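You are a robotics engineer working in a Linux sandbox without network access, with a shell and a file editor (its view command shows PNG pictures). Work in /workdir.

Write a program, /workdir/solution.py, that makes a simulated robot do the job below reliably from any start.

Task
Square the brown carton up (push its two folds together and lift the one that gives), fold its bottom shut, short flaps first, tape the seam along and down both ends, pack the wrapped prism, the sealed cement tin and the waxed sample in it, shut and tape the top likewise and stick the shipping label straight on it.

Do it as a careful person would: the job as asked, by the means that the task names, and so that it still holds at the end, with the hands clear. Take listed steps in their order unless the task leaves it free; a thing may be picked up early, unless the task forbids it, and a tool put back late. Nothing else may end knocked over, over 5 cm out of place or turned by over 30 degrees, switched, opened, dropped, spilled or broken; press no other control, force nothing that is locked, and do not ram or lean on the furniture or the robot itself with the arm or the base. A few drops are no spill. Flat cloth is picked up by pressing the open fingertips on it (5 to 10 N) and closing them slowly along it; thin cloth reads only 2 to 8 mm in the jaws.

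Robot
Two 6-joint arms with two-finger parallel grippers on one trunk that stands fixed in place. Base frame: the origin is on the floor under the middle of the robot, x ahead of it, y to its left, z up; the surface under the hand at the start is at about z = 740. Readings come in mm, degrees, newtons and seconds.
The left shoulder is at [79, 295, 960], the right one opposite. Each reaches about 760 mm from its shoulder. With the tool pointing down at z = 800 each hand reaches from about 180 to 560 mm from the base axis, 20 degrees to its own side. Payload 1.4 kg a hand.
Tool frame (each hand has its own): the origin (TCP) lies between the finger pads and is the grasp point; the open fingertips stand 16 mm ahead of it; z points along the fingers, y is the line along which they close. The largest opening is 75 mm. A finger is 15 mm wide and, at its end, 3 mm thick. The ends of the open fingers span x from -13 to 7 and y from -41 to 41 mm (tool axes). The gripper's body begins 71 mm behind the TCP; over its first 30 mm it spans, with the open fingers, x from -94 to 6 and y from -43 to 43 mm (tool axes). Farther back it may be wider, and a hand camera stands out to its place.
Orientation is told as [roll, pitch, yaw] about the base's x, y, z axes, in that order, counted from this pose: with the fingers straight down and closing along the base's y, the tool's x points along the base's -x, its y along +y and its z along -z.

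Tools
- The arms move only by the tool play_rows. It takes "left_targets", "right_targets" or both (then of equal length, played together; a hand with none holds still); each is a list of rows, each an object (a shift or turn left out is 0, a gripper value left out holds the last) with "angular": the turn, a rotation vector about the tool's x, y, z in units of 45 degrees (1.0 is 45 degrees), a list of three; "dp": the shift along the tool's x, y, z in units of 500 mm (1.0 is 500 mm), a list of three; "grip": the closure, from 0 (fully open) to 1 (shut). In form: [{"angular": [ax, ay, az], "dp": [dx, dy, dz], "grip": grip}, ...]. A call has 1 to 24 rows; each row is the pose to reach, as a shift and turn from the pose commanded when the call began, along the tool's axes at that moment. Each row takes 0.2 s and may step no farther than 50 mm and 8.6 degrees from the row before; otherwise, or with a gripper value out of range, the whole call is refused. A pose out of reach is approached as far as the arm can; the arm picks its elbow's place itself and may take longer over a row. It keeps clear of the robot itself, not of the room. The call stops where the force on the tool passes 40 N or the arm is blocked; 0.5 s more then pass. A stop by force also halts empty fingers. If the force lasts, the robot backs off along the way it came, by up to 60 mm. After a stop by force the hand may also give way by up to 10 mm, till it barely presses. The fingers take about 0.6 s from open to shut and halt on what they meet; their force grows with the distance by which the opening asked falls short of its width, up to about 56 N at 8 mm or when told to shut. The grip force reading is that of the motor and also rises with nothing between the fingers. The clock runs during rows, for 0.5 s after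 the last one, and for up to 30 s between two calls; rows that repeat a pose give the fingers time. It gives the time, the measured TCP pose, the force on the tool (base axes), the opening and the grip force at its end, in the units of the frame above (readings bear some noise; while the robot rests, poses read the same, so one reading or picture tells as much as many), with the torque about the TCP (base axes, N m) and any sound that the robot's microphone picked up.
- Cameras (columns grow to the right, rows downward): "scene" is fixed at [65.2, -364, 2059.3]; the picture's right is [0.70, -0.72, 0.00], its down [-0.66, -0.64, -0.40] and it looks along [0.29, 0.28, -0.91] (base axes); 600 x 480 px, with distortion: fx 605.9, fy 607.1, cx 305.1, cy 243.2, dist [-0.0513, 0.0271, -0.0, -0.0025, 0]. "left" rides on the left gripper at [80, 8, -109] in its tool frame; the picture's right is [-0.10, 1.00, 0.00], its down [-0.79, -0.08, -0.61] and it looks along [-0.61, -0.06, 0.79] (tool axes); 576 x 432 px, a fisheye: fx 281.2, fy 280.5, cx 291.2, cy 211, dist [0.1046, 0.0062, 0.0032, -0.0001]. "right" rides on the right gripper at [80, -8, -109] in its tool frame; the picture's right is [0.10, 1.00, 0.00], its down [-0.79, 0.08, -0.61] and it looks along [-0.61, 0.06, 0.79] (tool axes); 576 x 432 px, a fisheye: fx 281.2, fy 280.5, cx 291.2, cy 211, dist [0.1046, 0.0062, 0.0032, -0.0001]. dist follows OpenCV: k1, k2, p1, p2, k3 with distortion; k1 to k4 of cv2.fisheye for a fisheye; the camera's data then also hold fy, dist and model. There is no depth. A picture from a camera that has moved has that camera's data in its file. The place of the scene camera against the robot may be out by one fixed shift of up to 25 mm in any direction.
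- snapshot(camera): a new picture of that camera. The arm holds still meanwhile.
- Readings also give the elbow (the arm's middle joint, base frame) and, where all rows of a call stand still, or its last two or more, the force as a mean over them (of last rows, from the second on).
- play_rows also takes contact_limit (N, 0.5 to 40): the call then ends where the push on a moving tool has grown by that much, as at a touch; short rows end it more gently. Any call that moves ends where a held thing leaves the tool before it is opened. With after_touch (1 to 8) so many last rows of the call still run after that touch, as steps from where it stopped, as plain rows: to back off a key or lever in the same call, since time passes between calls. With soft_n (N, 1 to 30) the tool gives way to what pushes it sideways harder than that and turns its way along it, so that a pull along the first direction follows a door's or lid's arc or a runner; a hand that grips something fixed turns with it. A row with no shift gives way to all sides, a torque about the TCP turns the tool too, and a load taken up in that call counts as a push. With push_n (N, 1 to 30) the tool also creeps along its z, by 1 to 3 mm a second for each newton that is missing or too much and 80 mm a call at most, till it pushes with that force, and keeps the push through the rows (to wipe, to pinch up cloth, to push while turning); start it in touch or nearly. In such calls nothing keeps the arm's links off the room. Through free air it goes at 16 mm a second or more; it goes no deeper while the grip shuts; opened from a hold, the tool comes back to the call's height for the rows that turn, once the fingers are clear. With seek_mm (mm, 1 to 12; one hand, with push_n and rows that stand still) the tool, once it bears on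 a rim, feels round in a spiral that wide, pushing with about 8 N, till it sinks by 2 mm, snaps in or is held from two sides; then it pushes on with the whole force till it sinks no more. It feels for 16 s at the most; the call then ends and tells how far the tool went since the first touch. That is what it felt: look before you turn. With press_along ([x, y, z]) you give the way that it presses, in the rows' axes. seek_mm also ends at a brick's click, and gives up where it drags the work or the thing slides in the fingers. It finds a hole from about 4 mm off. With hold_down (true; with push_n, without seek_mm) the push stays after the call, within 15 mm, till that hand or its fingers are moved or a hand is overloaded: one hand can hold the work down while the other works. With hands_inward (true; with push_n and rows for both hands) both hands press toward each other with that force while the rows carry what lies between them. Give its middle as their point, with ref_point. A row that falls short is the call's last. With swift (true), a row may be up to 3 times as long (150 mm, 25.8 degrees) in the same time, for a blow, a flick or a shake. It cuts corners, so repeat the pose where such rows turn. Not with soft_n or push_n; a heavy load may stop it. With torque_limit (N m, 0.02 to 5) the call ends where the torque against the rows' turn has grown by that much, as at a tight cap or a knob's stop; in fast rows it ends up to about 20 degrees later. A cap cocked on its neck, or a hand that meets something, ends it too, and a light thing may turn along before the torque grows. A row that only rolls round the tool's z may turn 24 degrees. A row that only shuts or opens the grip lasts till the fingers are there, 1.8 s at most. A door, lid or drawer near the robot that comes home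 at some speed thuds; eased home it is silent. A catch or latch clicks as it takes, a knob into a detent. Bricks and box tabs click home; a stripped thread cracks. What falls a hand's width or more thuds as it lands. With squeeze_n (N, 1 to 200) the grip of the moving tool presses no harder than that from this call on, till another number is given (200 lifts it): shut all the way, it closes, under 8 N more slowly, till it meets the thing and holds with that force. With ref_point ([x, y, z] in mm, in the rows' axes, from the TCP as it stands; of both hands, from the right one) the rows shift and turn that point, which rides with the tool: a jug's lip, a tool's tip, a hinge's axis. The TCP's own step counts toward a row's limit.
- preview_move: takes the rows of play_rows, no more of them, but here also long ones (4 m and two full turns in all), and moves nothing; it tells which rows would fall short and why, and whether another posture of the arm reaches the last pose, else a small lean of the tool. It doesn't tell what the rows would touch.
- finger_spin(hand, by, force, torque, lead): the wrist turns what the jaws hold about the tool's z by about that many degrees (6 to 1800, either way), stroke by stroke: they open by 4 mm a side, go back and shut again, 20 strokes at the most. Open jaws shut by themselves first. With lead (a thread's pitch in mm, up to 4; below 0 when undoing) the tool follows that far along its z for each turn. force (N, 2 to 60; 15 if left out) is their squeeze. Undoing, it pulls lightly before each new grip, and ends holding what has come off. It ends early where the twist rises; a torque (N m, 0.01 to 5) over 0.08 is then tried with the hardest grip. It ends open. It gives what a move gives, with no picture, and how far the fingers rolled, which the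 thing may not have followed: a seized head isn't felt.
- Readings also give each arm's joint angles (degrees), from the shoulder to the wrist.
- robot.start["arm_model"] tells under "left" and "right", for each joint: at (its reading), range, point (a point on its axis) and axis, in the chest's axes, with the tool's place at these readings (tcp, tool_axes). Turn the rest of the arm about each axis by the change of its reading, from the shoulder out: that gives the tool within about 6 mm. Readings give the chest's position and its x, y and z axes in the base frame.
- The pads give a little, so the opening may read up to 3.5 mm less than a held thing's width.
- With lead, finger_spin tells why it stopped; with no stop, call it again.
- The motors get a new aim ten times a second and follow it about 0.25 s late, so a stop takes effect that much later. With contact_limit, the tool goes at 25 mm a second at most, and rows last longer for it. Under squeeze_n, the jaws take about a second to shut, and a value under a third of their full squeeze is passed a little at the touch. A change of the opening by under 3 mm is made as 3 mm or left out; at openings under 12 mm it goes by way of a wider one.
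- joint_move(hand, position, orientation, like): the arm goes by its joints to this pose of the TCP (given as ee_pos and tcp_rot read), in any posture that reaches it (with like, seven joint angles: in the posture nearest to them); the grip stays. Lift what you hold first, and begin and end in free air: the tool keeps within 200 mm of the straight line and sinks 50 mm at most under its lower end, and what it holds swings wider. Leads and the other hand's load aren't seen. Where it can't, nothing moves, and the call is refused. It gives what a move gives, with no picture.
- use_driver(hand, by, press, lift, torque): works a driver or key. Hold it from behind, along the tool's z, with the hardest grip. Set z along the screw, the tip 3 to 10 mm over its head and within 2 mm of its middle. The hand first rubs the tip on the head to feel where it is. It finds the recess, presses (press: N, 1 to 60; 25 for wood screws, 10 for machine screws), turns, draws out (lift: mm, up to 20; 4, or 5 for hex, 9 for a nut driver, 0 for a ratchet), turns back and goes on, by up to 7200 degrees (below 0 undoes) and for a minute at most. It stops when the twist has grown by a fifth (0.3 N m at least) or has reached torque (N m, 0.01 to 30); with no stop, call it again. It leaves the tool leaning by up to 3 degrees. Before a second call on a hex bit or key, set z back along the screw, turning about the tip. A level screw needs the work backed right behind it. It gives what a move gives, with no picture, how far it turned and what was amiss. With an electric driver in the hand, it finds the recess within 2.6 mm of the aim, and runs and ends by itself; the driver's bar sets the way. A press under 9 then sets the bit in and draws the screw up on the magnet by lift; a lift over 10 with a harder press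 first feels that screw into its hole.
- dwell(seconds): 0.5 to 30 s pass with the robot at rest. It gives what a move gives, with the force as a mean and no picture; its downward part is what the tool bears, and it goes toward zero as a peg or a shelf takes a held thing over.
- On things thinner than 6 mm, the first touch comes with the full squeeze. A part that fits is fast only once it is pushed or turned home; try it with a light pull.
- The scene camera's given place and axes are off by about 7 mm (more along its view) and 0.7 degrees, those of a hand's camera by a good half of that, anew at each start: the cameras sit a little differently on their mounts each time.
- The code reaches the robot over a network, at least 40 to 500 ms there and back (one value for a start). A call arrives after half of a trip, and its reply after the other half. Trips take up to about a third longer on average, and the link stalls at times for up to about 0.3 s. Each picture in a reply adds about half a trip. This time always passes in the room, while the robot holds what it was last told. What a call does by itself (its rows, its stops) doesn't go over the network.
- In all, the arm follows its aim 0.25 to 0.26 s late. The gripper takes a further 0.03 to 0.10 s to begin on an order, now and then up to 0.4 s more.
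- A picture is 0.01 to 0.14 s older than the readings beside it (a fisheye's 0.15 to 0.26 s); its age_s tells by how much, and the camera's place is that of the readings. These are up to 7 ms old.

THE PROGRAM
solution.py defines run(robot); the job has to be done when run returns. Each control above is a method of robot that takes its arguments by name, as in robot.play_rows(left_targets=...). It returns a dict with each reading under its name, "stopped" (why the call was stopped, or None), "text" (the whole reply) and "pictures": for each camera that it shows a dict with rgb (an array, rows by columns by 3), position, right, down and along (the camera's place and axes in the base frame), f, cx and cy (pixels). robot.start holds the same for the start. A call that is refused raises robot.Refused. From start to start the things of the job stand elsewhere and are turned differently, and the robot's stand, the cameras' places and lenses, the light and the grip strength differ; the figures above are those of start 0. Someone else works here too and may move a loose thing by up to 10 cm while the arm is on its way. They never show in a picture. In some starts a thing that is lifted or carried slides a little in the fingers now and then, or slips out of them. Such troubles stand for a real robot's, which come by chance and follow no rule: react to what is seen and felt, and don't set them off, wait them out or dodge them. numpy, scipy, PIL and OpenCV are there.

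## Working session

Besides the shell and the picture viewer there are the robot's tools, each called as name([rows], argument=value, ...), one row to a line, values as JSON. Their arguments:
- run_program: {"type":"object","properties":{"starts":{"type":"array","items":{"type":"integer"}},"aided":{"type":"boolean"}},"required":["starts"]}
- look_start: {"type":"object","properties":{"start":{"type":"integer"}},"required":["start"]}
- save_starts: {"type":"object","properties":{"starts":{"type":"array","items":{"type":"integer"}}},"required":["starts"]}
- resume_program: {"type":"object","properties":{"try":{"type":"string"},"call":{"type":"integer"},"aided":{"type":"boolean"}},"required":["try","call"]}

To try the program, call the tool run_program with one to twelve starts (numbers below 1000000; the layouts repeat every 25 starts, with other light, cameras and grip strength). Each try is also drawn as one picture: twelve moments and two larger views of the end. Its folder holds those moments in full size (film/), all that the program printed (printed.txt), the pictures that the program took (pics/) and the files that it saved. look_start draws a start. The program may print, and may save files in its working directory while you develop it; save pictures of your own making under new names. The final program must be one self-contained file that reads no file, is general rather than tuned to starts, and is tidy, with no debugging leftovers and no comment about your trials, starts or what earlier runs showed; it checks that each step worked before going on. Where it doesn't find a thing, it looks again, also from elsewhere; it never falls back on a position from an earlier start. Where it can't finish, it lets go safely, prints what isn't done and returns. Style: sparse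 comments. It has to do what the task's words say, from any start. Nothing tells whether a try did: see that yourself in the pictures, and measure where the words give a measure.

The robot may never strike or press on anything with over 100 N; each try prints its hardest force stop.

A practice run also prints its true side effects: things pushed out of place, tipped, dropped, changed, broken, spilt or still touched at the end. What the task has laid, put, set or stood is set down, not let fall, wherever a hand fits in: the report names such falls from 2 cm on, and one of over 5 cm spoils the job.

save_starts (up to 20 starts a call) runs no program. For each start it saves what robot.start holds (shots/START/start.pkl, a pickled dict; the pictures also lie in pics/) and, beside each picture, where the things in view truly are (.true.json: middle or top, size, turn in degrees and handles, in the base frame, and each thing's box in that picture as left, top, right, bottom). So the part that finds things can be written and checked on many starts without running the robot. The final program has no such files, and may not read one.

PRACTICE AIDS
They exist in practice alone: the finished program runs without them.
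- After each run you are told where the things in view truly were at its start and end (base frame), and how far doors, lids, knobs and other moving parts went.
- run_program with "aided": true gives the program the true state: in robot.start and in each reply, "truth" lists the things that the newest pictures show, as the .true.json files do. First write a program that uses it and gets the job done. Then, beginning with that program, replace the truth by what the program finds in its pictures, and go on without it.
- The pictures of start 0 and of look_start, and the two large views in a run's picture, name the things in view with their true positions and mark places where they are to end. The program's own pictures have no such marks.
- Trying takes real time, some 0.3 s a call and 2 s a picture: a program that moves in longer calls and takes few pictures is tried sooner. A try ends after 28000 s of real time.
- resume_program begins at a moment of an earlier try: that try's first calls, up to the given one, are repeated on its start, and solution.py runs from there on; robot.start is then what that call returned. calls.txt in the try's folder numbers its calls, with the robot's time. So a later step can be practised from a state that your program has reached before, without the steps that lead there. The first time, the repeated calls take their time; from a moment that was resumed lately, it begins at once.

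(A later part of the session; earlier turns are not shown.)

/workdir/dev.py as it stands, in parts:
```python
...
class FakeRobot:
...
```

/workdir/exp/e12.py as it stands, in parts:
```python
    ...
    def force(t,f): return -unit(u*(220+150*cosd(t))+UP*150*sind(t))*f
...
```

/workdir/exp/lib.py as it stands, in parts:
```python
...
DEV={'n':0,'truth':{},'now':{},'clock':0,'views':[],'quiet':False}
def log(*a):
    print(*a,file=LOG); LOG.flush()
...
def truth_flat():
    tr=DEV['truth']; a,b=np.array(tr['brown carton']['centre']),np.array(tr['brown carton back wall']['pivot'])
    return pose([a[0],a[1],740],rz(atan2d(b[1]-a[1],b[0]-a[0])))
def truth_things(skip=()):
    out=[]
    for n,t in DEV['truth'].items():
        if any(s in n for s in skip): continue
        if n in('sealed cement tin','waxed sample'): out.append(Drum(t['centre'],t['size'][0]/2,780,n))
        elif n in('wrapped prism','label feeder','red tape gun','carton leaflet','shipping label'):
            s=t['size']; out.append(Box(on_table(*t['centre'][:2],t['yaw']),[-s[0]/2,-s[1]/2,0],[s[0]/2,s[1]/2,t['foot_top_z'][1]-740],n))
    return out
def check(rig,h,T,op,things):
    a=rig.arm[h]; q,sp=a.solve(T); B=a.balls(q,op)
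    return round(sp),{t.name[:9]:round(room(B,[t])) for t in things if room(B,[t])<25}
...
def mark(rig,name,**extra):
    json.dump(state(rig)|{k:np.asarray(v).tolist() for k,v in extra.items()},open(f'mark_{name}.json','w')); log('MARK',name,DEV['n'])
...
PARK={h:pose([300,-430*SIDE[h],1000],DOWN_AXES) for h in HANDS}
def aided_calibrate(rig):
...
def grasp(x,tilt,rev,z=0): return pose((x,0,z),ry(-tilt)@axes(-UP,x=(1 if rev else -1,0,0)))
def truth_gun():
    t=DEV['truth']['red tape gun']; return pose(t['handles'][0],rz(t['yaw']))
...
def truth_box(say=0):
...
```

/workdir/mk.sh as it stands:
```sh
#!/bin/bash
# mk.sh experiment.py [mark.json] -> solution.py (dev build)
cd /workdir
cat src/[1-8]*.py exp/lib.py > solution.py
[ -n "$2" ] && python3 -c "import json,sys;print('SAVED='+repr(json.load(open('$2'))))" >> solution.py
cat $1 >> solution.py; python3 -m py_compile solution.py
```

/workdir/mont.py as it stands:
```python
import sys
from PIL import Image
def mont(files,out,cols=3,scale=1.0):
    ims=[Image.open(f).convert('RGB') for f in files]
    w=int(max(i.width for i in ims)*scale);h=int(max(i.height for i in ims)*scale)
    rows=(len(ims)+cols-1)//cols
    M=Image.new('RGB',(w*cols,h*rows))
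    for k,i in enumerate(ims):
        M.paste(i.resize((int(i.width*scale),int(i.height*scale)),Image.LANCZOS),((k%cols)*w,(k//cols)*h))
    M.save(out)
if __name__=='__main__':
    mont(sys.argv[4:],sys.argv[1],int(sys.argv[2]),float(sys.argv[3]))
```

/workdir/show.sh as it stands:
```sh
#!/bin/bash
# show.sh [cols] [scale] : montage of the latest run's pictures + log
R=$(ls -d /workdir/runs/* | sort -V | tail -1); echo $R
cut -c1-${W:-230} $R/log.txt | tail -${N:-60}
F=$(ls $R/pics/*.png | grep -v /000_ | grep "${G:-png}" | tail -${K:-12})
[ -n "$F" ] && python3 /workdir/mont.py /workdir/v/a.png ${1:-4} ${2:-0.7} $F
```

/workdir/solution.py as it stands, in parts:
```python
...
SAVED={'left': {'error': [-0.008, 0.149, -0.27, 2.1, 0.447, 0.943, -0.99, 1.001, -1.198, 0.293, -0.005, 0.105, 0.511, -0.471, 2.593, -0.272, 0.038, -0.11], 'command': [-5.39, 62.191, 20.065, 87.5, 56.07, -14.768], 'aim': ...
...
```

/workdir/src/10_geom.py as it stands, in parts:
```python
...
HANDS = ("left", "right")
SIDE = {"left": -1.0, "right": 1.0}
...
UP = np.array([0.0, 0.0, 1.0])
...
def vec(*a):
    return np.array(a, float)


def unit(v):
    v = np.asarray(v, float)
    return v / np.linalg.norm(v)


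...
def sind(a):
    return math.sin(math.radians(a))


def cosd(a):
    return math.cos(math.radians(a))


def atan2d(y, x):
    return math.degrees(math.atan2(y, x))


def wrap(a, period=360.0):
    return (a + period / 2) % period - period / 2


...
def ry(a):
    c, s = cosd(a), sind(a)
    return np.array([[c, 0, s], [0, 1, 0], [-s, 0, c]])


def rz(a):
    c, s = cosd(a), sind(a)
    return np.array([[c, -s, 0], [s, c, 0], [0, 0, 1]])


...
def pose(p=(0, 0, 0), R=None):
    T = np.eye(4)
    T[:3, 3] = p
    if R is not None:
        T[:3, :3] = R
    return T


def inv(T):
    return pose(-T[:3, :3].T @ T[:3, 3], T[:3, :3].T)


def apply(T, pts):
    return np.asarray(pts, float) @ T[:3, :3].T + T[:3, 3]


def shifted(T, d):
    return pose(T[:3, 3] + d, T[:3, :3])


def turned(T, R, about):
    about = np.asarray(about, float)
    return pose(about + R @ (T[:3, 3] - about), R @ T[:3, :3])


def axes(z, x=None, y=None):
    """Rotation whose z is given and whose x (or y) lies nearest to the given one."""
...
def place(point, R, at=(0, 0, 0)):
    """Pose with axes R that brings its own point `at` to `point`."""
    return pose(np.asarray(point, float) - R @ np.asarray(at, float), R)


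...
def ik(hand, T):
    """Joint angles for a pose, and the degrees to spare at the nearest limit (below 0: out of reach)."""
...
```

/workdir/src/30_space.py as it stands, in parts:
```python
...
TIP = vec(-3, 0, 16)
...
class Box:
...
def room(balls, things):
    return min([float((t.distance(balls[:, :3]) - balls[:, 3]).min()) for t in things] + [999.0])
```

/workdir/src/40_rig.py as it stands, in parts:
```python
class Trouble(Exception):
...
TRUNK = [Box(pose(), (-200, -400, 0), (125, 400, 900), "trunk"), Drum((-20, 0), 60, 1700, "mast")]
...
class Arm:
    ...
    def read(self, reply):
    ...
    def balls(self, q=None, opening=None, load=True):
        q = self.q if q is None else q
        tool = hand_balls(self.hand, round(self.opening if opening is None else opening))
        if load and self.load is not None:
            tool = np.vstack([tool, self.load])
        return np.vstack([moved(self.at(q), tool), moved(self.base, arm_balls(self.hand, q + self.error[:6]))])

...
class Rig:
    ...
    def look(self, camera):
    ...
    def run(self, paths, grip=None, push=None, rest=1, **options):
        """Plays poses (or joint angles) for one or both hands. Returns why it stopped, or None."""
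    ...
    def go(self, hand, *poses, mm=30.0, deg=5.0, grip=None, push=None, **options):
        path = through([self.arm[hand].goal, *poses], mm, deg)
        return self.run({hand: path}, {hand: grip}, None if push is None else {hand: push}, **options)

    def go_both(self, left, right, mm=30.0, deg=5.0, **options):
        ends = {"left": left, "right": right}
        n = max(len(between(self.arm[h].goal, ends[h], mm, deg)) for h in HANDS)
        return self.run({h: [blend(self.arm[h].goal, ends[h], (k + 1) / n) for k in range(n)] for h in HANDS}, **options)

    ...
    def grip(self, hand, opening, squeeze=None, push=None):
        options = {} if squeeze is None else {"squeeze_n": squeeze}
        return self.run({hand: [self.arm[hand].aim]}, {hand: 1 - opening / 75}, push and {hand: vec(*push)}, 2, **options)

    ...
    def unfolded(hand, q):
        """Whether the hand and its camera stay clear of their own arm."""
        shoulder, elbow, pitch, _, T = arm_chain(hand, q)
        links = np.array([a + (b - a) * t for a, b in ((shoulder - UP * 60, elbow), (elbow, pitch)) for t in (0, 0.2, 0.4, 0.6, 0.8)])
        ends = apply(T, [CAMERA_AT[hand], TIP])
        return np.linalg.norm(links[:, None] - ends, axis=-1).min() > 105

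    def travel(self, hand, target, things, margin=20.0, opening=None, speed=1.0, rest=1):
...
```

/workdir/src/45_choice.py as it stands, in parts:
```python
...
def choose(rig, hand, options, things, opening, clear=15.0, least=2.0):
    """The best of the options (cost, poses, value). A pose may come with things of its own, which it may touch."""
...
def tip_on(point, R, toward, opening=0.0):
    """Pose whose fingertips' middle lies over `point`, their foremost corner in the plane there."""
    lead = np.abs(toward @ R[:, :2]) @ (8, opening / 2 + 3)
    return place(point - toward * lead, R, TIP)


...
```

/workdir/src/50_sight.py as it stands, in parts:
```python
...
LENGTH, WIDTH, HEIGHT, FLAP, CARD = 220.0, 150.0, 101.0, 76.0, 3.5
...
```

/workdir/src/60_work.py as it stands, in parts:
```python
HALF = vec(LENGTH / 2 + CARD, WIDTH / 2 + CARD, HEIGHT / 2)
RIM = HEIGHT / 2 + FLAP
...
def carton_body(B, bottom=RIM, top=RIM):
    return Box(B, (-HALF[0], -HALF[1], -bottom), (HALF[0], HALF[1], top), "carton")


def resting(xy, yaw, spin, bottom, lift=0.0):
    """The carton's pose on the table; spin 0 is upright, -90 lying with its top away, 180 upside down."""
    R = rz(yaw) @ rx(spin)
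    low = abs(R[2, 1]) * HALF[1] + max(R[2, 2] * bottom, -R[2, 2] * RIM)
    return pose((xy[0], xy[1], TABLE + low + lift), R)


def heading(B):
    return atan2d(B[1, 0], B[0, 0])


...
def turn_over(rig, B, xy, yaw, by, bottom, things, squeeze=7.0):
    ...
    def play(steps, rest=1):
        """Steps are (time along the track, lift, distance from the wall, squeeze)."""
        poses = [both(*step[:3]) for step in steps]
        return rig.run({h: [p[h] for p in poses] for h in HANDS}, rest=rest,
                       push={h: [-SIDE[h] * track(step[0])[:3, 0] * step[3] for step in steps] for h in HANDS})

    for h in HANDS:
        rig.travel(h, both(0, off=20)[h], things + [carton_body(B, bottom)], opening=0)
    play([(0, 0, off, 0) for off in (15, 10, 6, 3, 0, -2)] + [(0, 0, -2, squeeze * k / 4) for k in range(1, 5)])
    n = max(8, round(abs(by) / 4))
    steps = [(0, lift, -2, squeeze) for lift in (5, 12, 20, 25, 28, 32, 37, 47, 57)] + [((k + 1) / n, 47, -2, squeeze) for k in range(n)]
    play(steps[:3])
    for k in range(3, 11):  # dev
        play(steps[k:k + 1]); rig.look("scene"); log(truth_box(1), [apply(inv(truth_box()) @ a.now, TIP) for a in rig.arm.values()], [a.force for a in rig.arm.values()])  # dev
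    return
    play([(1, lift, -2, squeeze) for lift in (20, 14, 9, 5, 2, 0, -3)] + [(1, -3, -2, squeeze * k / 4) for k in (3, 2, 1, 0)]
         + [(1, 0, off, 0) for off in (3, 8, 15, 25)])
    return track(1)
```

```bash
cd /workdir
python3 - <<'EOF'
s=open('src/60_work.py').read()
i=s.index("    steps = [(0, lift, -2, squeeze) for lift in (5, 12"); j=s.index("    play([(1, lift, -2, squeeze) for lift in (20")
s=s[:i]+"""    play([(0, lift, -2, squeeze) for lift in (5, 12, 20, 25)] + [((k + 1) / n, 25, -2, squeeze) for k in range(n)], rest=2)
    rig.look("scene"); log(truth_box(1))  # dev
"""+s[j:]
s+='''

def stand_up(rig, B, xy, yaw, things):
    """Takes the lying carton by its upper bottom flap and stands it on its top flaps."""
    hand, upper = "right", np.sign(B[2, 1])

    def options():
        for twist in (0, 180, -180):
            turn = wrap(yaw - heading(B)) + twist
            stations = [standing_track(B, xy, turn, t) for t in np.linspace(0, 1, 7 if twist else 4)]
            for _ in range(150):
                swing, flip = rig.rng.uniform(-45, 45), rig.rng.choice((-1, 1))
                R = ry(swing) @ axes(UP, x=(flip, 0, 0))
                hold = pose((rig.rng.uniform(-40, 40), upper * (HALF[1] - CARD / 2), -RIM + 28), R)
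                if apply(hold, (-94, 0, -71))[2] < -RIM - 8:
                    yield (swing ** 2 / 200 + hold[0, 3] ** 2 / 200 + abs(twist) / 12, [T @ hold for T in stations], (turn, hold))

    cost, found = choose(rig, hand, options(), things, 40)
    if found is None:
        raise Trouble("no hold for standing the carton up")
    turn, hold = found
    log("stand", cost, turn, hold[:3, 3], hold[:3, 2])  # dev
    back = pose((0, 0, -70))
    rig.travel(hand, B @ back @ hold, things + [carton_body(B)], opening=45)
    rig.go(hand, B @ hold, mm=12)
    rig.grip(hand, 0)
    n = max(22, round(abs(turn) / 5))
    track = [standing_track(B, xy, turn, (k + 1) / n) for k in range(n)]
    rig.run({hand: [shifted(T @ hold, UP * 20) for T in track]})
    rig.look("scene"); log(truth_box(1))  # dev
    rig.go(hand, shifted(track[-1] @ hold, -UP * 2), mm=4, rest=2)
    rig.look("scene"); log(truth_box(1))  # dev
    rig.grip(hand, 45)
    rig.travel(hand, PARK[hand], things + [carton_body(track[-1], HALF[2])] + flap_plates(track[-1], -1))
    return track[-1]


def standing_track(B, xy, turn, t):
    spin = atan2d(B[2, 1], B[2, 2])
    late = min(1.0, max(0.0, (t - 0.25) / 0.75))
    return resting(B[:2, 3] + t * (xy - B[:2, 3]), heading(B) + late * turn, spin + t * wrap(180 - spin), RIM)


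SIDES = [vec(1, 0, 0), vec(-1, 0, 0), vec(0, 1, 0), vec(0, -1, 0)]


def flap_frame(B, end, side, angle):
    """A flap's pose: its origin in the middle of its crease, z along it to its edge, x out of its outer face."""
    out = UP * end
    at = side * (HALF - CARD / 2) + out * (HEIGHT / 2 - 0.5 - CARD * abs(side[0]))
    return B @ pose(at, axes(out * cosd(angle) - side * sind(angle), x=side * cosd(angle) + out * sind(angle)))


def flap_plates(B, end, angles=(0, 0, 0, 0), thick=CARD):
    return [Box(flap_frame(B, end, side, angle), (-thick / 2, -half, 0), (thick / 2, half, FLAP), "flap")
            for side, angle, half in zip(SIDES, angles, (72, 72, 107, 107))]
'''
open('src/60_work.py','w').write(s)
EOF
cat > exp/e13.py <<'EOF'
def main(rig):
    rig.look('scene'); B=truth_box(); log(truth_box(1)); TH=truth_things()
    rig.travel('left',PARK['left'],TH+[carton_body(B)])
    stand_up(rig,B,vec(440,-130),-80,TH)
    rig.look('scene'); log(truth_box(1)); mark(rig,'stand')
EOF
./mk.sh exp/e13.py exp/m3_over.json
```

```text
(no output)
```

resume_program(try="026_start3", call=70, aided=true)

```text
start 3: the program ran to its end; ended at 163 s after 2 calls; force stops 0; side effects: none; picture: runs/032_start3/film.png
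truly, at the start (base frame, mm): brown carton middle [462.0, -30.0, 742.0], turned -95.0 degrees; wrapped prism middle [276.0, 168.0, 760.0], turned 108.0 degrees; brown carton inside top [418.0, -26.0, 818.0], turned -95.0 degrees; sealed cement tin middle [375.0, 173.0, 760.0], turned 152.0 degrees; waxed sample middle [329.0, 332.0, 760.0], turned 135.0 degrees; shipping label middle [459.0, 256.0, 815.0], turned -72.0 degrees; brown carton left bottom flap middle [381.0, 13.0, 748.0], turned to 0.0 degrees (shut 90.0, open 0.0); brown carton front bottom flap middle [373.0, -22.0, 742.0], turned to 0.0 degrees (shut 90.0, open 0.0); label feeder middle [484.0, 264.0, 777.0], turned -72.0 degrees; brown carton back bottom flap middle [359.0, -171.0, 751.0], turned to 0.0 degrees (shut 90.0, open 0.0); brown carton left wall middle [465.0, 5.0, 748.0], turned to 2.0 degrees (shut 90.0, open 0.0); brown carton back wall middle [448.0, -180.0, 751.0], turned to 178.0 degrees (shut 90.0, open 0.0); brown carton left top flap middle [550.0, -4.0, 748.0], turned to 0.0 degrees (shut 90.0, open 0.0); brown carton front top flap middle [550.0, -39.0, 742.0], turned to 0.0 degrees (shut 90.0, open 0.0); brown carton back top flap middle [536.0, -188.0, 751.0], turned to 0.0 degrees (shut 90.0, open 0.0)
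truly, at the end (base frame, mm): brown carton middle [463.0, -22.0, 742.0], turned -96.0 degrees; wrapped prism middle [276.0, 168.0, 760.0], turned 108.0 degrees; sealed cement tin middle [375.0, 173.0, 760.0], turned 152.0 degrees; waxed sample middle [329.0, 332.0, 760.0], turned 135.0 degrees; shipping label middle [459.0, 256.0, 815.0], turned -72.0 degrees; brown carton right wall middle [450.0, -140.0, 818.0], turned to 85.2 degrees (shut 90.0, open 0.0); brown carton right bottom flap middle [366.0, -131.0, 818.0], turned to -0.0 degrees (shut 90.0, open 0.0); brown carton right top flap middle [535.0, -149.0, 818.0], turned to -0.0 degrees (shut 90.0, open 0.0); brown carton back wall middle [462.0, -35.0, 895.0], turned to 94.8 degrees (shut 90.0, open 0.0); brown carton back bottom flap middle [373.0, -25.0, 895.0], turned to 0.0 degrees (shut 90.0, open 0.0); brown carton back top flap middle [550.0, -44.0, 895.0], turned to 0.0 degrees (shut 90.0, open 0.0); brown carton front bottom flap middle [375.0, -13.0, 742.0], turned to 0.1 degrees (shut 90.0, open 0.0); brown carton left wall middle [474.0, 83.0, 819.0], turned to 85.2 degrees (shut 90.0, open 0.0); brown carton left bottom flap middle [390.0, 92.0, 819.0], turned to 0.0 degrees (shut 90.0, open 0.0); brown carton left top flap middle [558.0, 73.0, 819.0], turned to 1.4 degrees (shut 90.0, open 0.0); label feeder middle [484.0, 264.0, 777.0], turned -72.0 degrees
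truly, parts that move: brown carton left bottom flap turns from 90 (shut) to 0 (open) degrees: 0 at the start, 0 to 0 on the way, 0 at the end; brown carton front bottom flap turns from 90 (shut) to 0 (open) degrees: 0 at the start, 0 to 0.1 on the way, 0.1 at the end; brown carton back bottom flap turns from 90 (shut) to 0 (open) degrees: 0 at the start, 0 to 0 on the way, 0 at the end; brown carton left wall turns from 90 (shut) to 0 (open) degrees: 2 at the start, 2 to 85.2 on the way, 85.2 at the end; brown carton back wall turns from 90 (shut) to 0 (open) degrees: 178 at the start, 94.8 to 178 on the way, 94.8 at the end; brown carton left top flap turns from 90 (shut) to 0 (open) degrees: 0 at the start, 0 to 1.4 on the way, 1.4 at the end; brown carton front top flap turns from 90 (shut) to 0 (open) degrees: 0 at the start, 0 to 0 on the way, 0 at the end; brown carton back top flap turns from 90 (shut) to 0 (open) degrees: 0 at the start, 0 to 0 on the way, 0 at the end
```

```bash
cd /workdir && K=3 G=scene W=220 ./show.sh 3 0.7 | sed 's/array//g'
```

```text
/workdir/runs/032_start3
71 snap scene rb=-0 Kb=0 lb=0 fb=0 rt=-0 Kt=0 lt=1 Kw=95 lw=85 rw=85 [463.0, -22.0, 742.0] -96.0 0
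box [462.3 -28.4 818.5] yaw -96.1 spin -90.0 tip -0.2 th 85.2
72 t162 l [ 301 428 1000] e[ 0.7 -2.4 0.2]/0.2 F[1 1 1] o0.0 g42 
Traceback (most recent call last):
  File "solution.py", line 1081, in run
    try: main(rig)
         ~~~~^^^^^
  File "solution.py", line 1136, in main
    stand_up(rig,B,vec(440,-130),-80,TH)
    ~~~~~~~~^^^^^^^^^^^^^^^^^^^^^^^^^^^^
  File "solution.py", line 988, in stand_up
    raise Trouble("no hold for standing the carton up")
<run_path>.Trouble: no hold for standing the carton up
```

View /workdir/v/a.png

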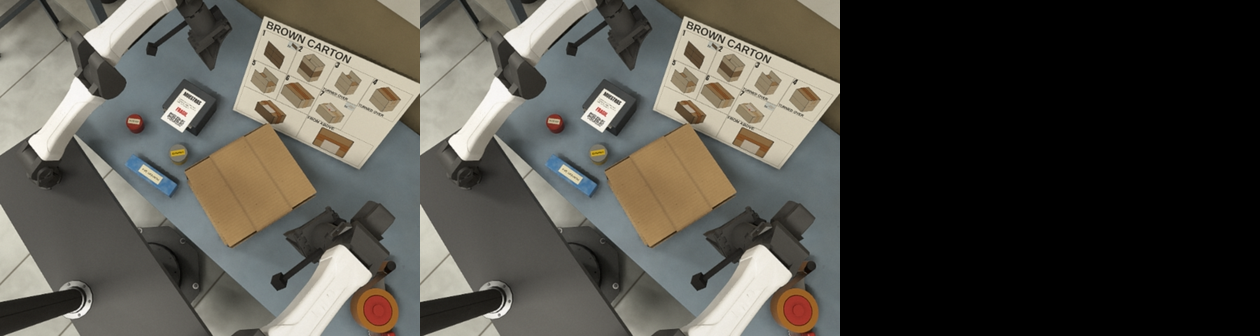

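```bash
cd /workdir && cat > exp/z.py <<'EOF'
exec(open('/workdir/dev.py').read())
rig=Rig(FakeRobot(3))
for c,yaw in (((462,-28),-96),((339,-280),-90),((571,-290),-113),((450,-60),-47),((440,-200),-129)):
  B=resting(c,yaw,-90,RIM); print(c,yaw)
  for h in HANDS:
    for swing in (-45,-25,0,25,45):
      for flip in(-1,1):
        hold=pose((0,-76.7,-RIM+28),ry(swing)@axes(UP,x=(flip,0,0))); out=[]
        for t in (0,.5,1):
            q,sp=ik(h,standing_track(B,vec(c[0]-20,-150),wrap(-80-yaw),t)@hold); out.append((round(sp),round(room(rig.arm[h].balls(q,40),TRUNK)),int(rig.unfolded(h,q))))
        if out[0][0]>0: print('  ',h,swing,flip,out,round(apply(hold,(-94,0,-71))[2]+RIM))
EOF
python3 exp/z.py
```

```text
(462, -28) -96
   left 0 -1 [(2, -7, 1), (23, 99, 1), (-178, 68, 1)] -43
   right 0 1 [(3, 1, 0), (54, 145, 1), (-19, 91, 1)] -43
(339, -280) -90
   left 25 -1 [(24, -41, 1), (31, 61, 1), (-19, 78, 1)] -76
   left 25 1 [(21, -41, 1), (-23, 86, 1), (-31, 122, 1)] 3
   left 45 -1 [(26, -41, 1), (69, 76, 1), (53, 123, 1)] -89
   left 45 1 [(15, -36, 1), (-13, 111, 1), (-34, 134, 1)] 44
   right -45 -1 [(6, -33, 0), (31, 142, 1), (22, 136, 1)] 44
   right -45 1 [(13, -67, 0), (21, 119, 1), (20, 141, 1)] -89
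   right 25 -1 [(9, -86, 0), (-8, 131, 1), (0, 133, 1)] -76
   right 25 1 [(3, -51, 0), (33, 146, 1), (-2, 121, 1)] 3
   right 45 -1 [(17, -67, 1), (-47, 147, 1), (-16, 120, 1)] -89
(571, -290) -113
   left -25 1 [(22, 45, 1), (-127, 67, 1), (-267, 68, 1)] -76
   left 0 -1 [(28, 37, 1), (-110, 65, 1), (-253, 68, 1)] -43
   left 0 1 [(28, 67, 1), (-54, 71, 1), (-192, 74, 1)] -43
   left 25 -1 [(28, 64, 1), (-47, 69, 1), (-179, 74, 1)] -76
   left 25 1 [(28, 71, 1), (-14, 70, 1), (-117, 75, 1)] 3
   left 45 -1 [(28, 71, 1), (-12, 70, 1), (-115, 75, 1)] -89
   left 45 1 [(28, 64, 1), (-6, 66, 1), (-61, 71, 1)] 44
   right 25 1 [(7, 105, 0), (30, 120, 1), (-121, 78, 1)] 3
(450, -60) -47
   left 45 -1 [(18, 13, 0), (57, 127, 1), (-20, 77, 1)] -89
   left 45 1 [(9, 11, 1), (-24, 141, 1), (-26, 108, 1)] 44
(440, -200) -129
   left -45 -1 [(8, 8, 0), (-142, 52, 0), (-271, 45, 0)] 44
   left -45 1 [(10, -4, 1), (-83, 66, 1), (-232, 58, 1)] -89
   left -25 -1 [(19, -4, 1), (-68, 64, 1), (-231, 57, 0)] 3
   left -25 1 [(5, 10, 1), (-14, 76, 1), (-178, 68, 1)] -76
   left 0 -1 [(7, 5, 1), (21, 96, 1), (-164, 68, 1)] -43
   left 0 1 [(1, 48, 1), (4, 126, 1), (-97, 75, 1)] -43
   left 25 -1 [(1, 39, 1), (51, 127, 1), (-83, 76, 1)] -76
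   left 25 1 [(4, 90, 1), (11, 131, 1), (-23, 77, 1)] 3
   left 45 -1 [(2, 82, 1), (49, 133, 1), (-13, 77, 1)] -89
   left 45 1 [(12, 99, 1), (13, 125, 1), (-27, 111, 1)] 44
```

```bash
cd /workdir && cp runs/031_start3/mark_stand.json exp/m3_slipped.json && python3 - <<'EOF'
s=open('src/60_work.py').read()
i=s.index("def stand_up"); j=s.index("SIDES = [")
s=s[:i]+s[j:]
open('src/60_work.py','w').write(s)
EOF
cat > exp/e13.py <<'EOF'
def main(rig):
    rig.look('scene'); B=truth_box(); log(truth_box(1)); TH=truth_things(); u=B[:3,0]
    body=Box(B,(-135,-78,-127),(135,78,127))
    R={'left':axes((.45,-.55,-.7),x=(-.3,.5,-.3)),'right':axes((.6,.65,-.4),x=(0,0,-1))}
    P=lambda h,s,z:tip_on(np.r_[(B[:3,3]+u*s)[:2],740+z],R[h],-SIDE[h]*u)
    log(check(rig,'left',P('left',-150,45),0,TH))
    rig.travel('left',P('left',-152,50),TH+[body]); rig.travel('right',P('right',155,130),TH+[body])
    rig.go_both(P('left',-122,50),P('right',135,130),mm=5); rig.look('scene'); log(truth_box(1))
    rig.go_both(P('left',-75,52),P('right',145,137),mm=4,push={'left':u*2,'right':-u*2}); rig.look('scene'); log(truth_box(1))
    rig.go_both(P('left',-110,60),P('right',180,137),mm=4); rig.look('scene'); log(truth_box(1)); B=truth_box()
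    turn_over(rig,B,vec(450,-110),-80,-90,RIM,TH)
    rig.look('scene'); log(truth_box(1)); mark(rig,'stand')
EOF
./mk.sh exp/e13.py exp/m3_slipped.json
```

```text
(no output)
```

resume_program(try="031_start3", call=95, aided=true)

```text
start 3: the program ran to its end; ended at 235 s after 17 calls; force stops 0; side effects: ship carton back is still touched; picture: runs/033_start3/film.png
truly, at the start (base frame, mm): brown carton middle [462.0, -30.0, 742.0], turned -95.0 degrees; wrapped prism middle [276.0, 168.0, 760.0], turned 108.0 degrees; brown carton inside top [418.0, -26.0, 818.0], turned -95.0 degrees; sealed cement tin middle [375.0, 173.0, 760.0], turned 152.0 degrees; waxed sample middle [329.0, 332.0, 760.0], turned 135.0 degrees; shipping label middle [459.0, 256.0, 815.0], turned -72.0 degrees; brown carton left bottom flap middle [381.0, 13.0, 748.0], turned to 0.0 degrees (shut 90.0, open 0.0); brown carton front bottom flap middle [373.0, -22.0, 742.0], turned to 0.0 degrees (shut 90.0, open 0.0); label feeder middle [484.0, 264.0, 777.0], turned -72.0 degrees; brown carton back bottom flap middle [359.0, -171.0, 751.0], turned to 0.0 degrees (shut 90.0, open 0.0); brown carton left wall middle [465.0, 5.0, 748.0], turned to 2.0 degrees (shut 90.0, open 0.0); brown carton back wall middle [448.0, -180.0, 751.0], turned to 178.0 degrees (shut 90.0, open 0.0); brown carton left top flap middle [550.0, -4.0, 748.0], turned to 0.0 degrees (shut 90.0, open 0.0); brown carton front top flap middle [550.0, -39.0, 742.0], turned to 0.0 degrees (shut 90.0, open 0.0); brown carton back top flap middle [536.0, -188.0, 751.0], turned to 0.0 degrees (shut 90.0, open 0.0)
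truly, at the end (base frame, mm): brown carton middle [453.0, 58.0, 742.0], turned -91.0 degrees; wrapped prism middle [276.0, 168.0, 760.0], turned 108.0 degrees; brown carton inside top [408.0, 59.0, 819.0], turned -91.0 degrees; sealed cement tin middle [373.0, 196.0, 760.0], turned 141.0 degrees; waxed sample middle [329.0, 332.0, 760.0], turned 135.0 degrees; shipping label middle [459.0, 256.0, 815.0], turned -72.0 degrees; brown carton back wall middle [451.0, -23.0, 872.0], turned to 122.7 degrees (shut 90.0, open 0.0); brown carton back bottom flap middle [362.0, -21.0, 872.0], turned to 0.2 degrees (shut 90.0, open 0.0); brown carton back top flap middle [540.0, -24.0, 872.0], turned to 0.2 degrees (shut 90.0, open 0.0); brown carton left wall middle [454.0, 129.0, 808.0], turned to 57.3 degrees (shut 90.0, open 0.0); brown carton left bottom flap middle [369.0, 130.0, 808.0], turned to 0.8 degrees (shut 90.0, open 0.0); brown carton right wall middle [450.0, -94.0, 806.0], turned to 57.3 degrees (shut 90.0, open 0.0); brown carton right bottom flap middle [365.0, -92.0, 806.0], turned to -0.0 degrees (shut 90.0, open 0.0); brown carton front bottom flap middle [364.0, 60.0, 742.0], turned to 0.3 degrees (shut 90.0, open 0.0); brown carton left top flap middle [539.0, 127.0, 807.0], turned to 1.3 degrees (shut 90.0, open 0.0); brown carton right top flap middle [535.0, -95.0, 806.0], turned to -0.0 degrees (shut 90.0, open 0.0)
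truly, parts that move: brown carton left bottom flap turns from 90 (shut) to 0 (open) degrees: 0 at the start, 0 to 0.8 on the way, 0.8 at the end; brown carton front bottom flap turns from 90 (shut) to 0 (open) degrees: 0 at the start, 0 to 0.4 on the way, 0.3 at the end; brown carton back bottom flap turns from 90 (shut) to 0 (open) degrees: 0 at the start, 0 to 0.2 on the way, 0.2 at the end; brown carton left wall turns from 90 (shut) to 0 (open) degrees: 2 at the start, 2 to 85.2 on the way, 57.3 at the end; brown carton back wall turns from 90 (shut) to 0 (open) degrees: 178 at the start, 94.8 to 178 on the way, 122.7 at the end; brown carton left top flap turns from 90 (shut) to 0 (open) degrees: 0 at the start, 0 to 1.4 on the way, 1.3 at the end; brown carton front top flap turns from 90 (shut) to 0 (open) degrees: 0 at the start, 0 to 0.5 on the way, 0.5 at the end; brown carton back top flap turns from 90 (shut) to 0 (open) degrees: 0 at the start, 0 to 0.2 on the way, 0.2 at the end
```

```bash
cd /workdir && K=3 G=scene W=220 ./show.sh 3 0.7 | sed 's/array//g' | grep -v snap
```

```text
/workdir/runs/033_start3
box [452.5   5.7 815. ] yaw -94.1 spin -90.0 tip -0.4 th 71.9
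(45, {'shipping ': 3, 'label fee': -5})
97 t196 l [454 174 799] e[-1.1 -0.4 -0.3]/0.5 F[-2 0 3] o0.0 g42 
98 t201 r [ 431 -167 874] e[ 0.9 -1.8 0.1]/0.5 F[ 2 0 -0] o0.0 g38 
99 t203 l [453 147 799] e[-0.4 2 0.1]/0.3 F[-2 1 2] o0.0 g42 | r [ 432 -147 874] e[-0.4 -1.5 0.1]/0.3 F[-3 0 1] o0.0 g38 
box [452.5   5.6 815. ] yaw -94.1 spin -90.0 tip -0.4 th 71.9
101 t207 l [458 107 806] e[7.6 8.9 4.6]/1.9 F[-3 6 2] o0.0 g41 | r [ 433 -160 878] e[ 1.9 -5.3 -2.9]/1.3 F[ 1 -3 -2] o0.0 g37 
box [455.8 -22.5 816.5] yaw -94.6 spin -90.0 tip -0.1 th 76.2
103 t210 l [453 132 808] e[ 0.7 -1.1 -1.1]/0.3 F[ 2 -0 -2] o0.0 g42 | r [ 430 -189 883] e[0.8 1.2 2.2]/0.3 F[ 2 0 -1] o0.0 g38 
box [454.7 -24.5 816.5] yaw -94.6 spin -90.1 tip -0.2 th 76.5
hold left 1.1 ([0.63, -0.66, -0.41], ([-7.3,  0.6, 16.4]))
hold right 0.8 ([0.59, 0.74, -0.31], ([  6.3,  -0.5, -13.9]))
105 t215 l [451 123 821] e[-2.5 -0.5 -2.6]/0.8 F[0 0 1] o0.0 g42 
106 t220 r [ 433 -174 823] e[ 1 -1.1 -1.7]/0.2 F[-1 -1 2] o0.0 g38 
107 t223 l [447 87 829] e[ -4.8 -14.7 5.1]/2.9 F[-2 2 2] o0.0 g41 | r [ 432 -142 823] e[-1.8 9 -2.1]/1.2 F[-1 -2 1] o0.0 g38 
108 t226 l [440 39 946] e[ -1.1 -22.3 17.1]/6.6 F[-2 2 -1] o0.0 g41 | r [ 444 -171 938] e[-7.2 19.3 9.6]/4.8 F[-2 1 -0] o0.0 g38 
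109 t230 l [435 -5 916] e[ 1.7 -18.6 11 ]/4.7 F[-4 1 -0] o0.0 g42 | r [ 465 -216 907] e[-7.8 19.5 3.7]/3.5 F[-3 1 0] o0.0 g37 
box [454.5   0.4 813.5] yaw -93.7 spin -90.0 tip -0.1 th 68.9
111 t235 l [427 34 890] e[-1 -6.5 9.9]/2.0 F[ 4 -2 1] o0.0 g42 | r [ 478 -261 877] e[ 0.4 0.6 -0.5]/0.3 F[-3 2 1] o0.0 g38 
box [452.   17.6 807.1] yaw -91.0 spin -90.0 tip -0.3 th 57.3
MARK stand 112
```

View /workdir/v/a.png

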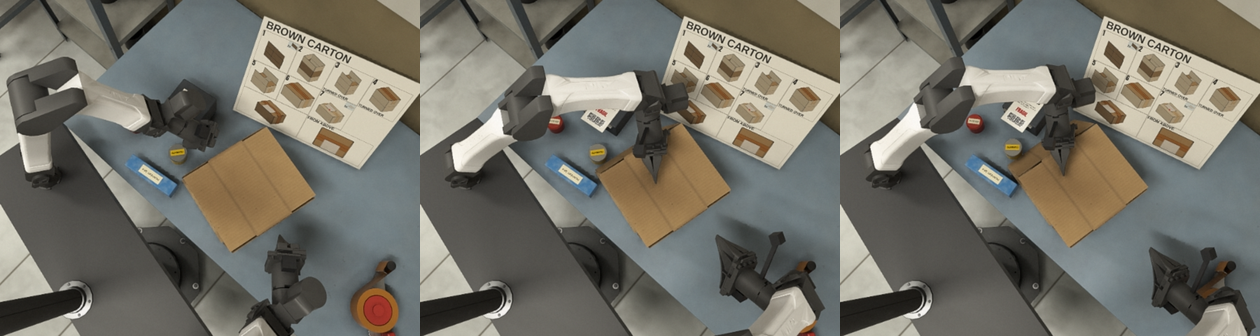

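```bash
cd /workdir && cat > exp/e14.py <<'EOF'
def main(rig):
    C=np.array(SAVED['C']); DEV['quiet']=True; h='right'; a=rig.arm[h]
    TH=truth_things()+[Box(C,(-110,-127,0),(260,127,13),'flat')]
    u,v=C[:3,0],C[:3,1]
    def drag(R,op,name,d,f=14):
        P=lambda s,z:tip_on(apply(C,(80,-20,z))+d*s,R,-UP,op)
        rig.travel(h,P(0,40),TH,opening=op); rig.go(h,P(0,12),mm=5); rig.run({h:[a.aim]},push={h:-UP*f},rest=3); out=[]
        for s in (35,-25,0):
            rig.go(h,P(s,12),mm=5,push=-UP*f,rest=3); rig.look(h); out.append(f"s{apply(a.now,TIP)@d-apply(P(0,12),TIP)@d:.0f} F{a.force@d:.1f}/{a.force[2]:.1f} c{(np.array(DEV['now']['brown carton back wall']['centre'])-(448,-180,751))@d:.0f}")
        log(name,out); rig.go(h,P(0,40),mm=10)
    D=axes(-UP,x=-v)
    drag(D,0,'free',u)
    C=truth_flat(); L=lambda z:tip_on(apply(C,(-80,0,z)),axes(-UP+u*.5,x=-v),-UP)
    rig.travel('left',L(40),TH,opening=0); rig.go('left',L(8),mm=5); rig.run({'left':[L(8)]},push={'left':-UP*30},rest=3)
    drag(D,0,'held',u); drag(axes(-UP-u*.6,x=-v),0,'side',u); drag(axes(-UP+v*.6,x=-v),0,'fwd',u); drag(D,40,'open',u)
EOF
./mk.sh exp/e14.py exp/m3_cal.json
```

```text
(no output)
```

resume_program(try="019_start3", call=33, aided=true)

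```text
start 3: the program ran to its end; ended at 173 s after 53 calls; force stops 0; side effects: ship carton left is still touched; picture: runs/034_start3/film.png
truly, at the start (base frame, mm): brown carton middle [462.0, -30.0, 742.0], turned -95.0 degrees; wrapped prism middle [276.0, 168.0, 760.0], turned 108.0 degrees; brown carton inside top [418.0, -26.0, 818.0], turned -95.0 degrees; sealed cement tin middle [375.0, 173.0, 760.0], turned 152.0 degrees; waxed sample middle [329.0, 332.0, 760.0], turned 135.0 degrees; shipping label middle [459.0, 256.0, 815.0], turned -72.0 degrees; brown carton left bottom flap middle [381.0, 13.0, 748.0], turned to 0.0 degrees (shut 90.0, open 0.0); brown carton front bottom flap middle [373.0, -22.0, 742.0], turned to 0.0 degrees (shut 90.0, open 0.0); label feeder middle [484.0, 264.0, 777.0], turned -72.0 degrees; brown carton back bottom flap middle [359.0, -171.0, 751.0], turned to 0.0 degrees (shut 90.0, open 0.0); brown carton left wall middle [465.0, 5.0, 748.0], turned to 2.0 degrees (shut 90.0, open 0.0); brown carton back wall middle [448.0, -180.0, 751.0], turned to 178.0 degrees (shut 90.0, open 0.0); brown carton left top flap middle [550.0, -4.0, 748.0], turned to 0.0 degrees (shut 90.0, open 0.0); brown carton front top flap middle [550.0, -39.0, 742.0], turned to 0.0 degrees (shut 90.0, open 0.0); brown carton back top flap middle [536.0, -188.0, 751.0], turned to 0.0 degrees (shut 90.0, open 0.0)
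truly, at the end (base frame, mm): brown carton middle [463.0, -36.0, 742.0], turned -95.0 degrees; wrapped prism middle [276.0, 168.0, 760.0], turned 108.0 degrees; brown carton inside top [419.0, -31.0, 818.0], turned -95.0 degrees; sealed cement tin middle [375.0, 173.0, 760.0], turned 152.0 degrees; waxed sample middle [329.0, 332.0, 760.0], turned 135.0 degrees; shipping label middle [459.0, 256.0, 815.0], turned -72.0 degrees; brown carton left wall middle [467.0, -1.0, 748.0], turned to 2.1 degrees (shut 90.0, open 0.0); brown carton back wall middle [449.0, -185.0, 751.0], turned to 178.0 degrees (shut 90.0, open 0.0); brown carton left bottom flap middle [382.0, 7.0, 748.0], turned to 0.0 degrees (shut 90.0, open 0.0); brown carton left top flap middle [551.0, -9.0, 748.0], turned to 0.0 degrees (shut 90.0, open 0.0); brown carton back bottom flap middle [361.0, -177.0, 751.0], turned to 0.0 degrees (shut 90.0, open 0.0); brown carton front bottom flap middle [375.0, -27.0, 742.0], turned to 0.0 degrees (shut 90.0, open 0.0); brown carton front top flap middle [552.0, -44.0, 742.0], turned to 0.0 degrees (shut 90.0, open 0.0); brown carton back top flap middle [538.0, -193.0, 751.0], turned to 0.0 degrees (shut 90.0, open 0.0); label feeder middle [484.0, 264.0, 777.0], turned -72.0 degrees; carton leaflet middle [773.0, 46.0, 873.0], turned -64.0 degrees
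truly, parts that move: brown carton left bottom flap turns from 90 (shut) to 0 (open) degrees: 0 at the start, 0 to 0 on the way, 0 at the end; brown carton front bottom flap turns from 90 (shut) to 0 (open) degrees: 0 at the start, 0 to 0 on the way, 0 at the end; brown carton back bottom flap turns from 90 (shut) to 0 (open) degrees: 0 at the start, 0 to 0 on the way, 0 at the end; brown carton left wall turns from 90 (shut) to 0 (open) degrees: 2 at the start, 2 to 2.1 on the way, 2.1 at the end; brown carton back wall turns from 90 (shut) to 0 (open) degrees: 178 at the start, 178 to 178 on the way, 178 at the end; brown carton left top flap turns from 90 (shut) to 0 (open) degrees: 0 at the start, 0 to 0 on the way, 0 at the end; brown carton front top flap turns from 90 (shut) to 0 (open) degrees: 0 at the start, 0 to 0 on the way, 0 at the end; brown carton back top flap turns from 90 (shut) to 0 (open) degrees: 0 at the start, 0 to 0 on the way, 0 at the end
```

```bash
cd /workdir && K=3 G=scene W=220 ./show.sh 3 0.7 | sed 's/array//g' | grep -v snap
```

```text
/workdir/runs/034_start3
free ['s2 F-6.1/10.0 c5', 's-2 F5.3/16.1 c5', 's0 F-1.3/12.2 c5']
held ['s3 F-5.9/9.8 c5', 's-0 F5.6/16.1 c5', 's2 F-1.5/12.8 c5']
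side ['s16 F-6.2/7.0 c5', 's12 F12.2/23.6 c5', 's12 F1.4/12.3 c5']
fwd ['s4 F-6.0/7.2 c5', 's-2 F4.9/19.4 c5', 's0 F-1.0/12.0 c5']
open ['s2 F-6.1/11.9 c5', 's-2 F7.0/16.2 c5', 's-0 F-2.1/11.9 c5']
```

```bash
cd /workdir && cat > exp/e14.py <<'EOF'
def main(rig):
    C=np.array(SAVED['C']); DEV['quiet']=True
    TH=truth_things()+[Box(C,(-110,-127,0),(260,127,13),'flat')]
    u,v=C[:3,0],C[:3,1]
    def drag(h,R,at,name,d,f=14,op=0):
        a=rig.arm[h]; P=lambda s,z:tip_on(apply(C,(*at,z))+d*s,R,-UP,op)
        rig.travel(h,P(0,40),TH,opening=op); rig.go(h,P(0,9),mm=5); rig.run({h:[a.aim]},push={h:-UP*f},rest=3); out=[]
        for s in (35,-25,0):
            rig.go(h,P(s,9),mm=5,push=-UP*f,rest=3); out.append(f"s{apply(a.now,TIP)@d-apply(P(0,12),TIP)@d:.0f} F{a.force@d:.1f}/{a.force[2]:.1f}")
        log(name,out); rig.go(h,P(0,40),mm=10)
    D=axes(-UP+v*.3,x=-v)
    drag('right',D,(-30,0),'left wall',u); drag('right',D,(-30,-85),'left flap',u); drag('right',D,(80,-85),'back flap',u)
    rig.travel('right',PARK['right'],TH); drag('left',D,(-30,0),'left wall, left hand',u)
EOF
./mk.sh exp/e14.py exp/m3_cal.json
```

```text
(no output)
```

resume_program(try="019_start3", call=33, aided=true)

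```text
start 3: the program ran to its end; ended at 148 s after 29 calls; force stops 0; side effects: none; picture: runs/035_start3/film.png
truly, at the start (base frame, mm): brown carton middle [462.0, -30.0, 742.0], turned -95.0 degrees; wrapped prism middle [276.0, 168.0, 760.0], turned 108.0 degrees; brown carton inside top [418.0, -26.0, 818.0], turned -95.0 degrees; sealed cement tin middle [375.0, 173.0, 760.0], turned 152.0 degrees; waxed sample middle [329.0, 332.0, 760.0], turned 135.0 degrees; shipping label middle [459.0, 256.0, 815.0], turned -72.0 degrees; brown carton left bottom flap middle [381.0, 13.0, 748.0], turned to 0.0 degrees (shut 90.0, open 0.0); brown carton front bottom flap middle [373.0, -22.0, 742.0], turned to 0.0 degrees (shut 90.0, open 0.0); label feeder middle [484.0, 264.0, 777.0], turned -72.0 degrees; brown carton back bottom flap middle [359.0, -171.0, 751.0], turned to 0.0 degrees (shut 90.0, open 0.0); brown carton left wall middle [465.0, 5.0, 748.0], turned to 2.0 degrees (shut 90.0, open 0.0); brown carton back wall middle [448.0, -180.0, 751.0], turned to 178.0 degrees (shut 90.0, open 0.0); brown carton left top flap middle [550.0, -4.0, 748.0], turned to 0.0 degrees (shut 90.0, open 0.0); brown carton front top flap middle [550.0, -39.0, 742.0], turned to 0.0 degrees (shut 90.0, open 0.0); brown carton back top flap middle [536.0, -188.0, 751.0], turned to 0.0 degrees (shut 90.0, open 0.0)
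truly, at the end (base frame, mm): brown carton middle [462.0, -31.0, 742.0], turned -95.0 degrees; wrapped prism middle [276.0, 168.0, 760.0], turned 108.0 degrees; brown carton inside top [418.0, -26.0, 818.0], turned -95.0 degrees; sealed cement tin middle [375.0, 173.0, 760.0], turned 152.0 degrees; waxed sample middle [329.0, 332.0, 760.0], turned 135.0 degrees; shipping label middle [459.0, 256.0, 815.0], turned -72.0 degrees; brown carton left wall middle [465.0, 4.0, 748.0], turned to 2.0 degrees (shut 90.0, open 0.0); brown carton left bottom flap middle [381.0, 13.0, 748.0], turned to 0.3 degrees (shut 90.0, open 0.0); brown carton front bottom flap middle [374.0, -22.0, 742.0], turned to 0.0 degrees (shut 90.0, open 0.0); brown carton left top flap middle [550.0, -4.0, 748.0], turned to 0.0 degrees (shut 90.0, open 0.0); brown carton front top flap middle [550.0, -39.0, 742.0], turned to 0.0 degrees (shut 90.0, open 0.0); brown carton back wall middle [448.0, -180.0, 751.0], turned to 178.0 degrees (shut 90.0, open 0.0); brown carton back bottom flap middle [359.0, -171.0, 751.0], turned to 0.5 degrees (shut 90.0, open 0.0); brown carton back top flap middle [536.0, -188.0, 751.0], turned to 0.0 degrees (shut 90.0, open 0.0); brown carton right wall middle [444.0, -215.0, 744.0], turned to 2.0 degrees (shut 90.0, open 0.0); brown carton right bottom flap middle [360.0, -207.0, 744.0], turned to -0.1 degrees (shut 90.0, open 0.0)
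truly, parts that move: brown carton left bottom flap turns from 90 (shut) to 0 (open) degrees: 0 at the start, 0 to 0.5 on the way, 0.3 at the end; brown carton front bottom flap turns from 90 (shut) to 0 (open) degrees: 0 at the start, 0 to 0 on the way, 0 at the end; brown carton back bottom flap turns from 90 (shut) to 0 (open) degrees: 0 at the start, 0 to 0.6 on the way, 0.5 at the end; brown carton left wall turns from 90 (shut) to 0 (open) degrees: 2 at the start, 2 to 2 on the way, 2 at the end; brown carton back wall turns from 90 (shut) to 0 (open) degrees: 178 at the start, 178 to 178 on the way, 178 at the end; brown carton left top flap turns from 90 (shut) to 0 (open) degrees: 0 at the start, 0 to 0 on the way, 0 at the end; brown carton front top flap turns from 90 (shut) to 0 (open) degrees: 0 at the start, 0 to 0 on the way, 0 at the end; brown carton back top flap turns from 90 (shut) to 0 (open) degrees: 0 at the start, 0 to 0 on the way, 0 at the end
```

```bash
cd /workdir && K=3 G=scene W=220 ./show.sh 3 0.7 | sed 's/array//g' | grep -v snap
```

```text
/workdir/runs/035_start3
left wall ['s-1 F-5.8/9.2', 's-5 F4.5/17.0', 's-4 F-2.2/12.4']
left flap ['s5 F-5.1/8.6', 's0 F5.2/18.3', 's2 F-1.2/13.1']
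back flap ['s3 F-5.9/9.5', 's-1 F4.6/19.5', 's1 F-1.0/13.4']
left wall, left hand ['s8 F-4.5/16.0', 's2 F5.2/10.2', 's4 F-1.2/14.2']ls: cannot access '/workdir/runs/035_start3/pics/*.png': No such file or directory
```

```bash
cd /workdir && cat >> exp/lib.py <<'EOF'
def aided_square(rig,C):
    TH=truth_things()+[Box(C,(-110,-127,0),(260,127,13),'flat')]; u=C[:3,0]
    def tip(h,s,z,tilt,op):
        R=C[:3,:3]@ry(SIDE[h]*tilt)@axes(-UP,x=(0,-1,0))
        y=-SIDE[h]*np.sign(R[:,1]@C[:3,0])*(op/2+3)
        return place(apply(C,(s,0,z)),R,(-3,y,16))
    L=lambda s,z:tip('left',s,z,35,0); R=lambda s,z,t=30:tip('right',s,z,t,10)
    rig.travel('left',L(-118,28),TH,opening=0); rig.travel('right',R(269,30),TH,opening=10)
    rig.go_both(L(-118,0),R(269,5),mm=5)
    rig.run({'left':[L(-118,3.4)]},push={'left':-UP*20+u*5},rest=2)
    def at(h,op): 
        T=rig.arm[h].now; y=-SIDE[h]*np.sign(T[:3,1]@u)*(op/2+3); return apply(inv(C)@T,(-3,y,16))
    z=at('right',10)[2]+2
    rig.go('right',R(267,z),R(248,z),mm=4); f0=0
    for f in (6,12,18,24):
        F=np.linspace(f0,f,3); zz=z+15 if f0 else z; f0=f
        rig.run({'right':[R(250,zz)]*3,'left':[L(-118,3.4)]*3},push={'right':[-u*x for x in F],'left':[-UP*20+u*(5+.6*x) for x in F]},rest=0)
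        if zz==z: rig.go('right',R(250,z+15),mm=4,push=-u*f)
        rig.look('right')
        if DEV['now']['brown carton back wall']['now']<175: break
    else: raise Trouble('shut')
    log('opened at',f)
    def arc(t): return R(99+150*cosd(t),150*sind(t)+3.5,30-t*.1)
    def force(t,f): return -unit(u*(220+150*cosd(t))+UP*150*sind(t))*f
    A=np.arange(182-DEV['now']['brown carton back wall']['now'],90,3)
    rig.run({'right':[arc(t) for t in A]},push={'right':[force(t,np.interp(t,[12,30,60,90],[14,11,8,6])) for t in A]},rest=0)
    rig.run({'right':[arc(t) for t in (91,93,95)]},push={'right':[force(90,5)-UP*f for f in(3,7,10)]},rest=1)
    rig.run({'left':[L(-118,3.4)]*2},push={'left':[-UP*10+u*2,-UP*0]}); rig.go('left',L(-150,60),shifted(L(-270,170),vec(-70,0,0)),mm=25)
    A=np.arange(99,147.1,3); rig.run({'right':[arc(t) for t in A]},push={'right':[-u*np.interp(t,[100,140],[3,0])-UP*np.interp(t,[100,120,140],[11,7,5]) for t in A]},rest=2); rig.look('right'); log(truth_box(1))
    A=np.arange(144,87,-4); rig.run({'right':[arc(t) for t in A]},push={'right':[-UP*np.interp(t,[100,140],[0,4]) for t in A]},rest=2)
    rig.go('right',shifted(arc(85),u*40+UP*40)); rig.look('scene'); log(truth_box(1))
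EOF
cat > exp/e15.py <<'EOF'
def main(rig):
    C=aided_calibrate(rig); DEV['quiet']=True; h='right'
    TH=truth_things(); G=truth_gun(); N=grasp(18,0,0,-4)
    rig.travel(h,shifted(G@N,UP*70),TH,opening=60); rig.go(h,G@N,mm=12); rig.grip(h,0)
    G2=shifted(turned(G,rz(38),apply(G,(110,15,0))),vec(-50,-110,0))
    rig.go(h,shifted(G2@N,UP*2),mm=10,deg=4); rig.grip(h,60); rig.go(h,shifted(G2@N,UP*70)); rig.look(h)
    aided_square(rig,C); mark(rig,'over'); B=truth_box(); TH=truth_things()
    turn_over(rig,B,vec(450,-110),-80,-90,RIM,TH)
    rig.look('scene'); log(truth_box(1)); mark(rig,'stand')
EOF
./mk.sh exp/e15.py
```

```text
(no output)
```

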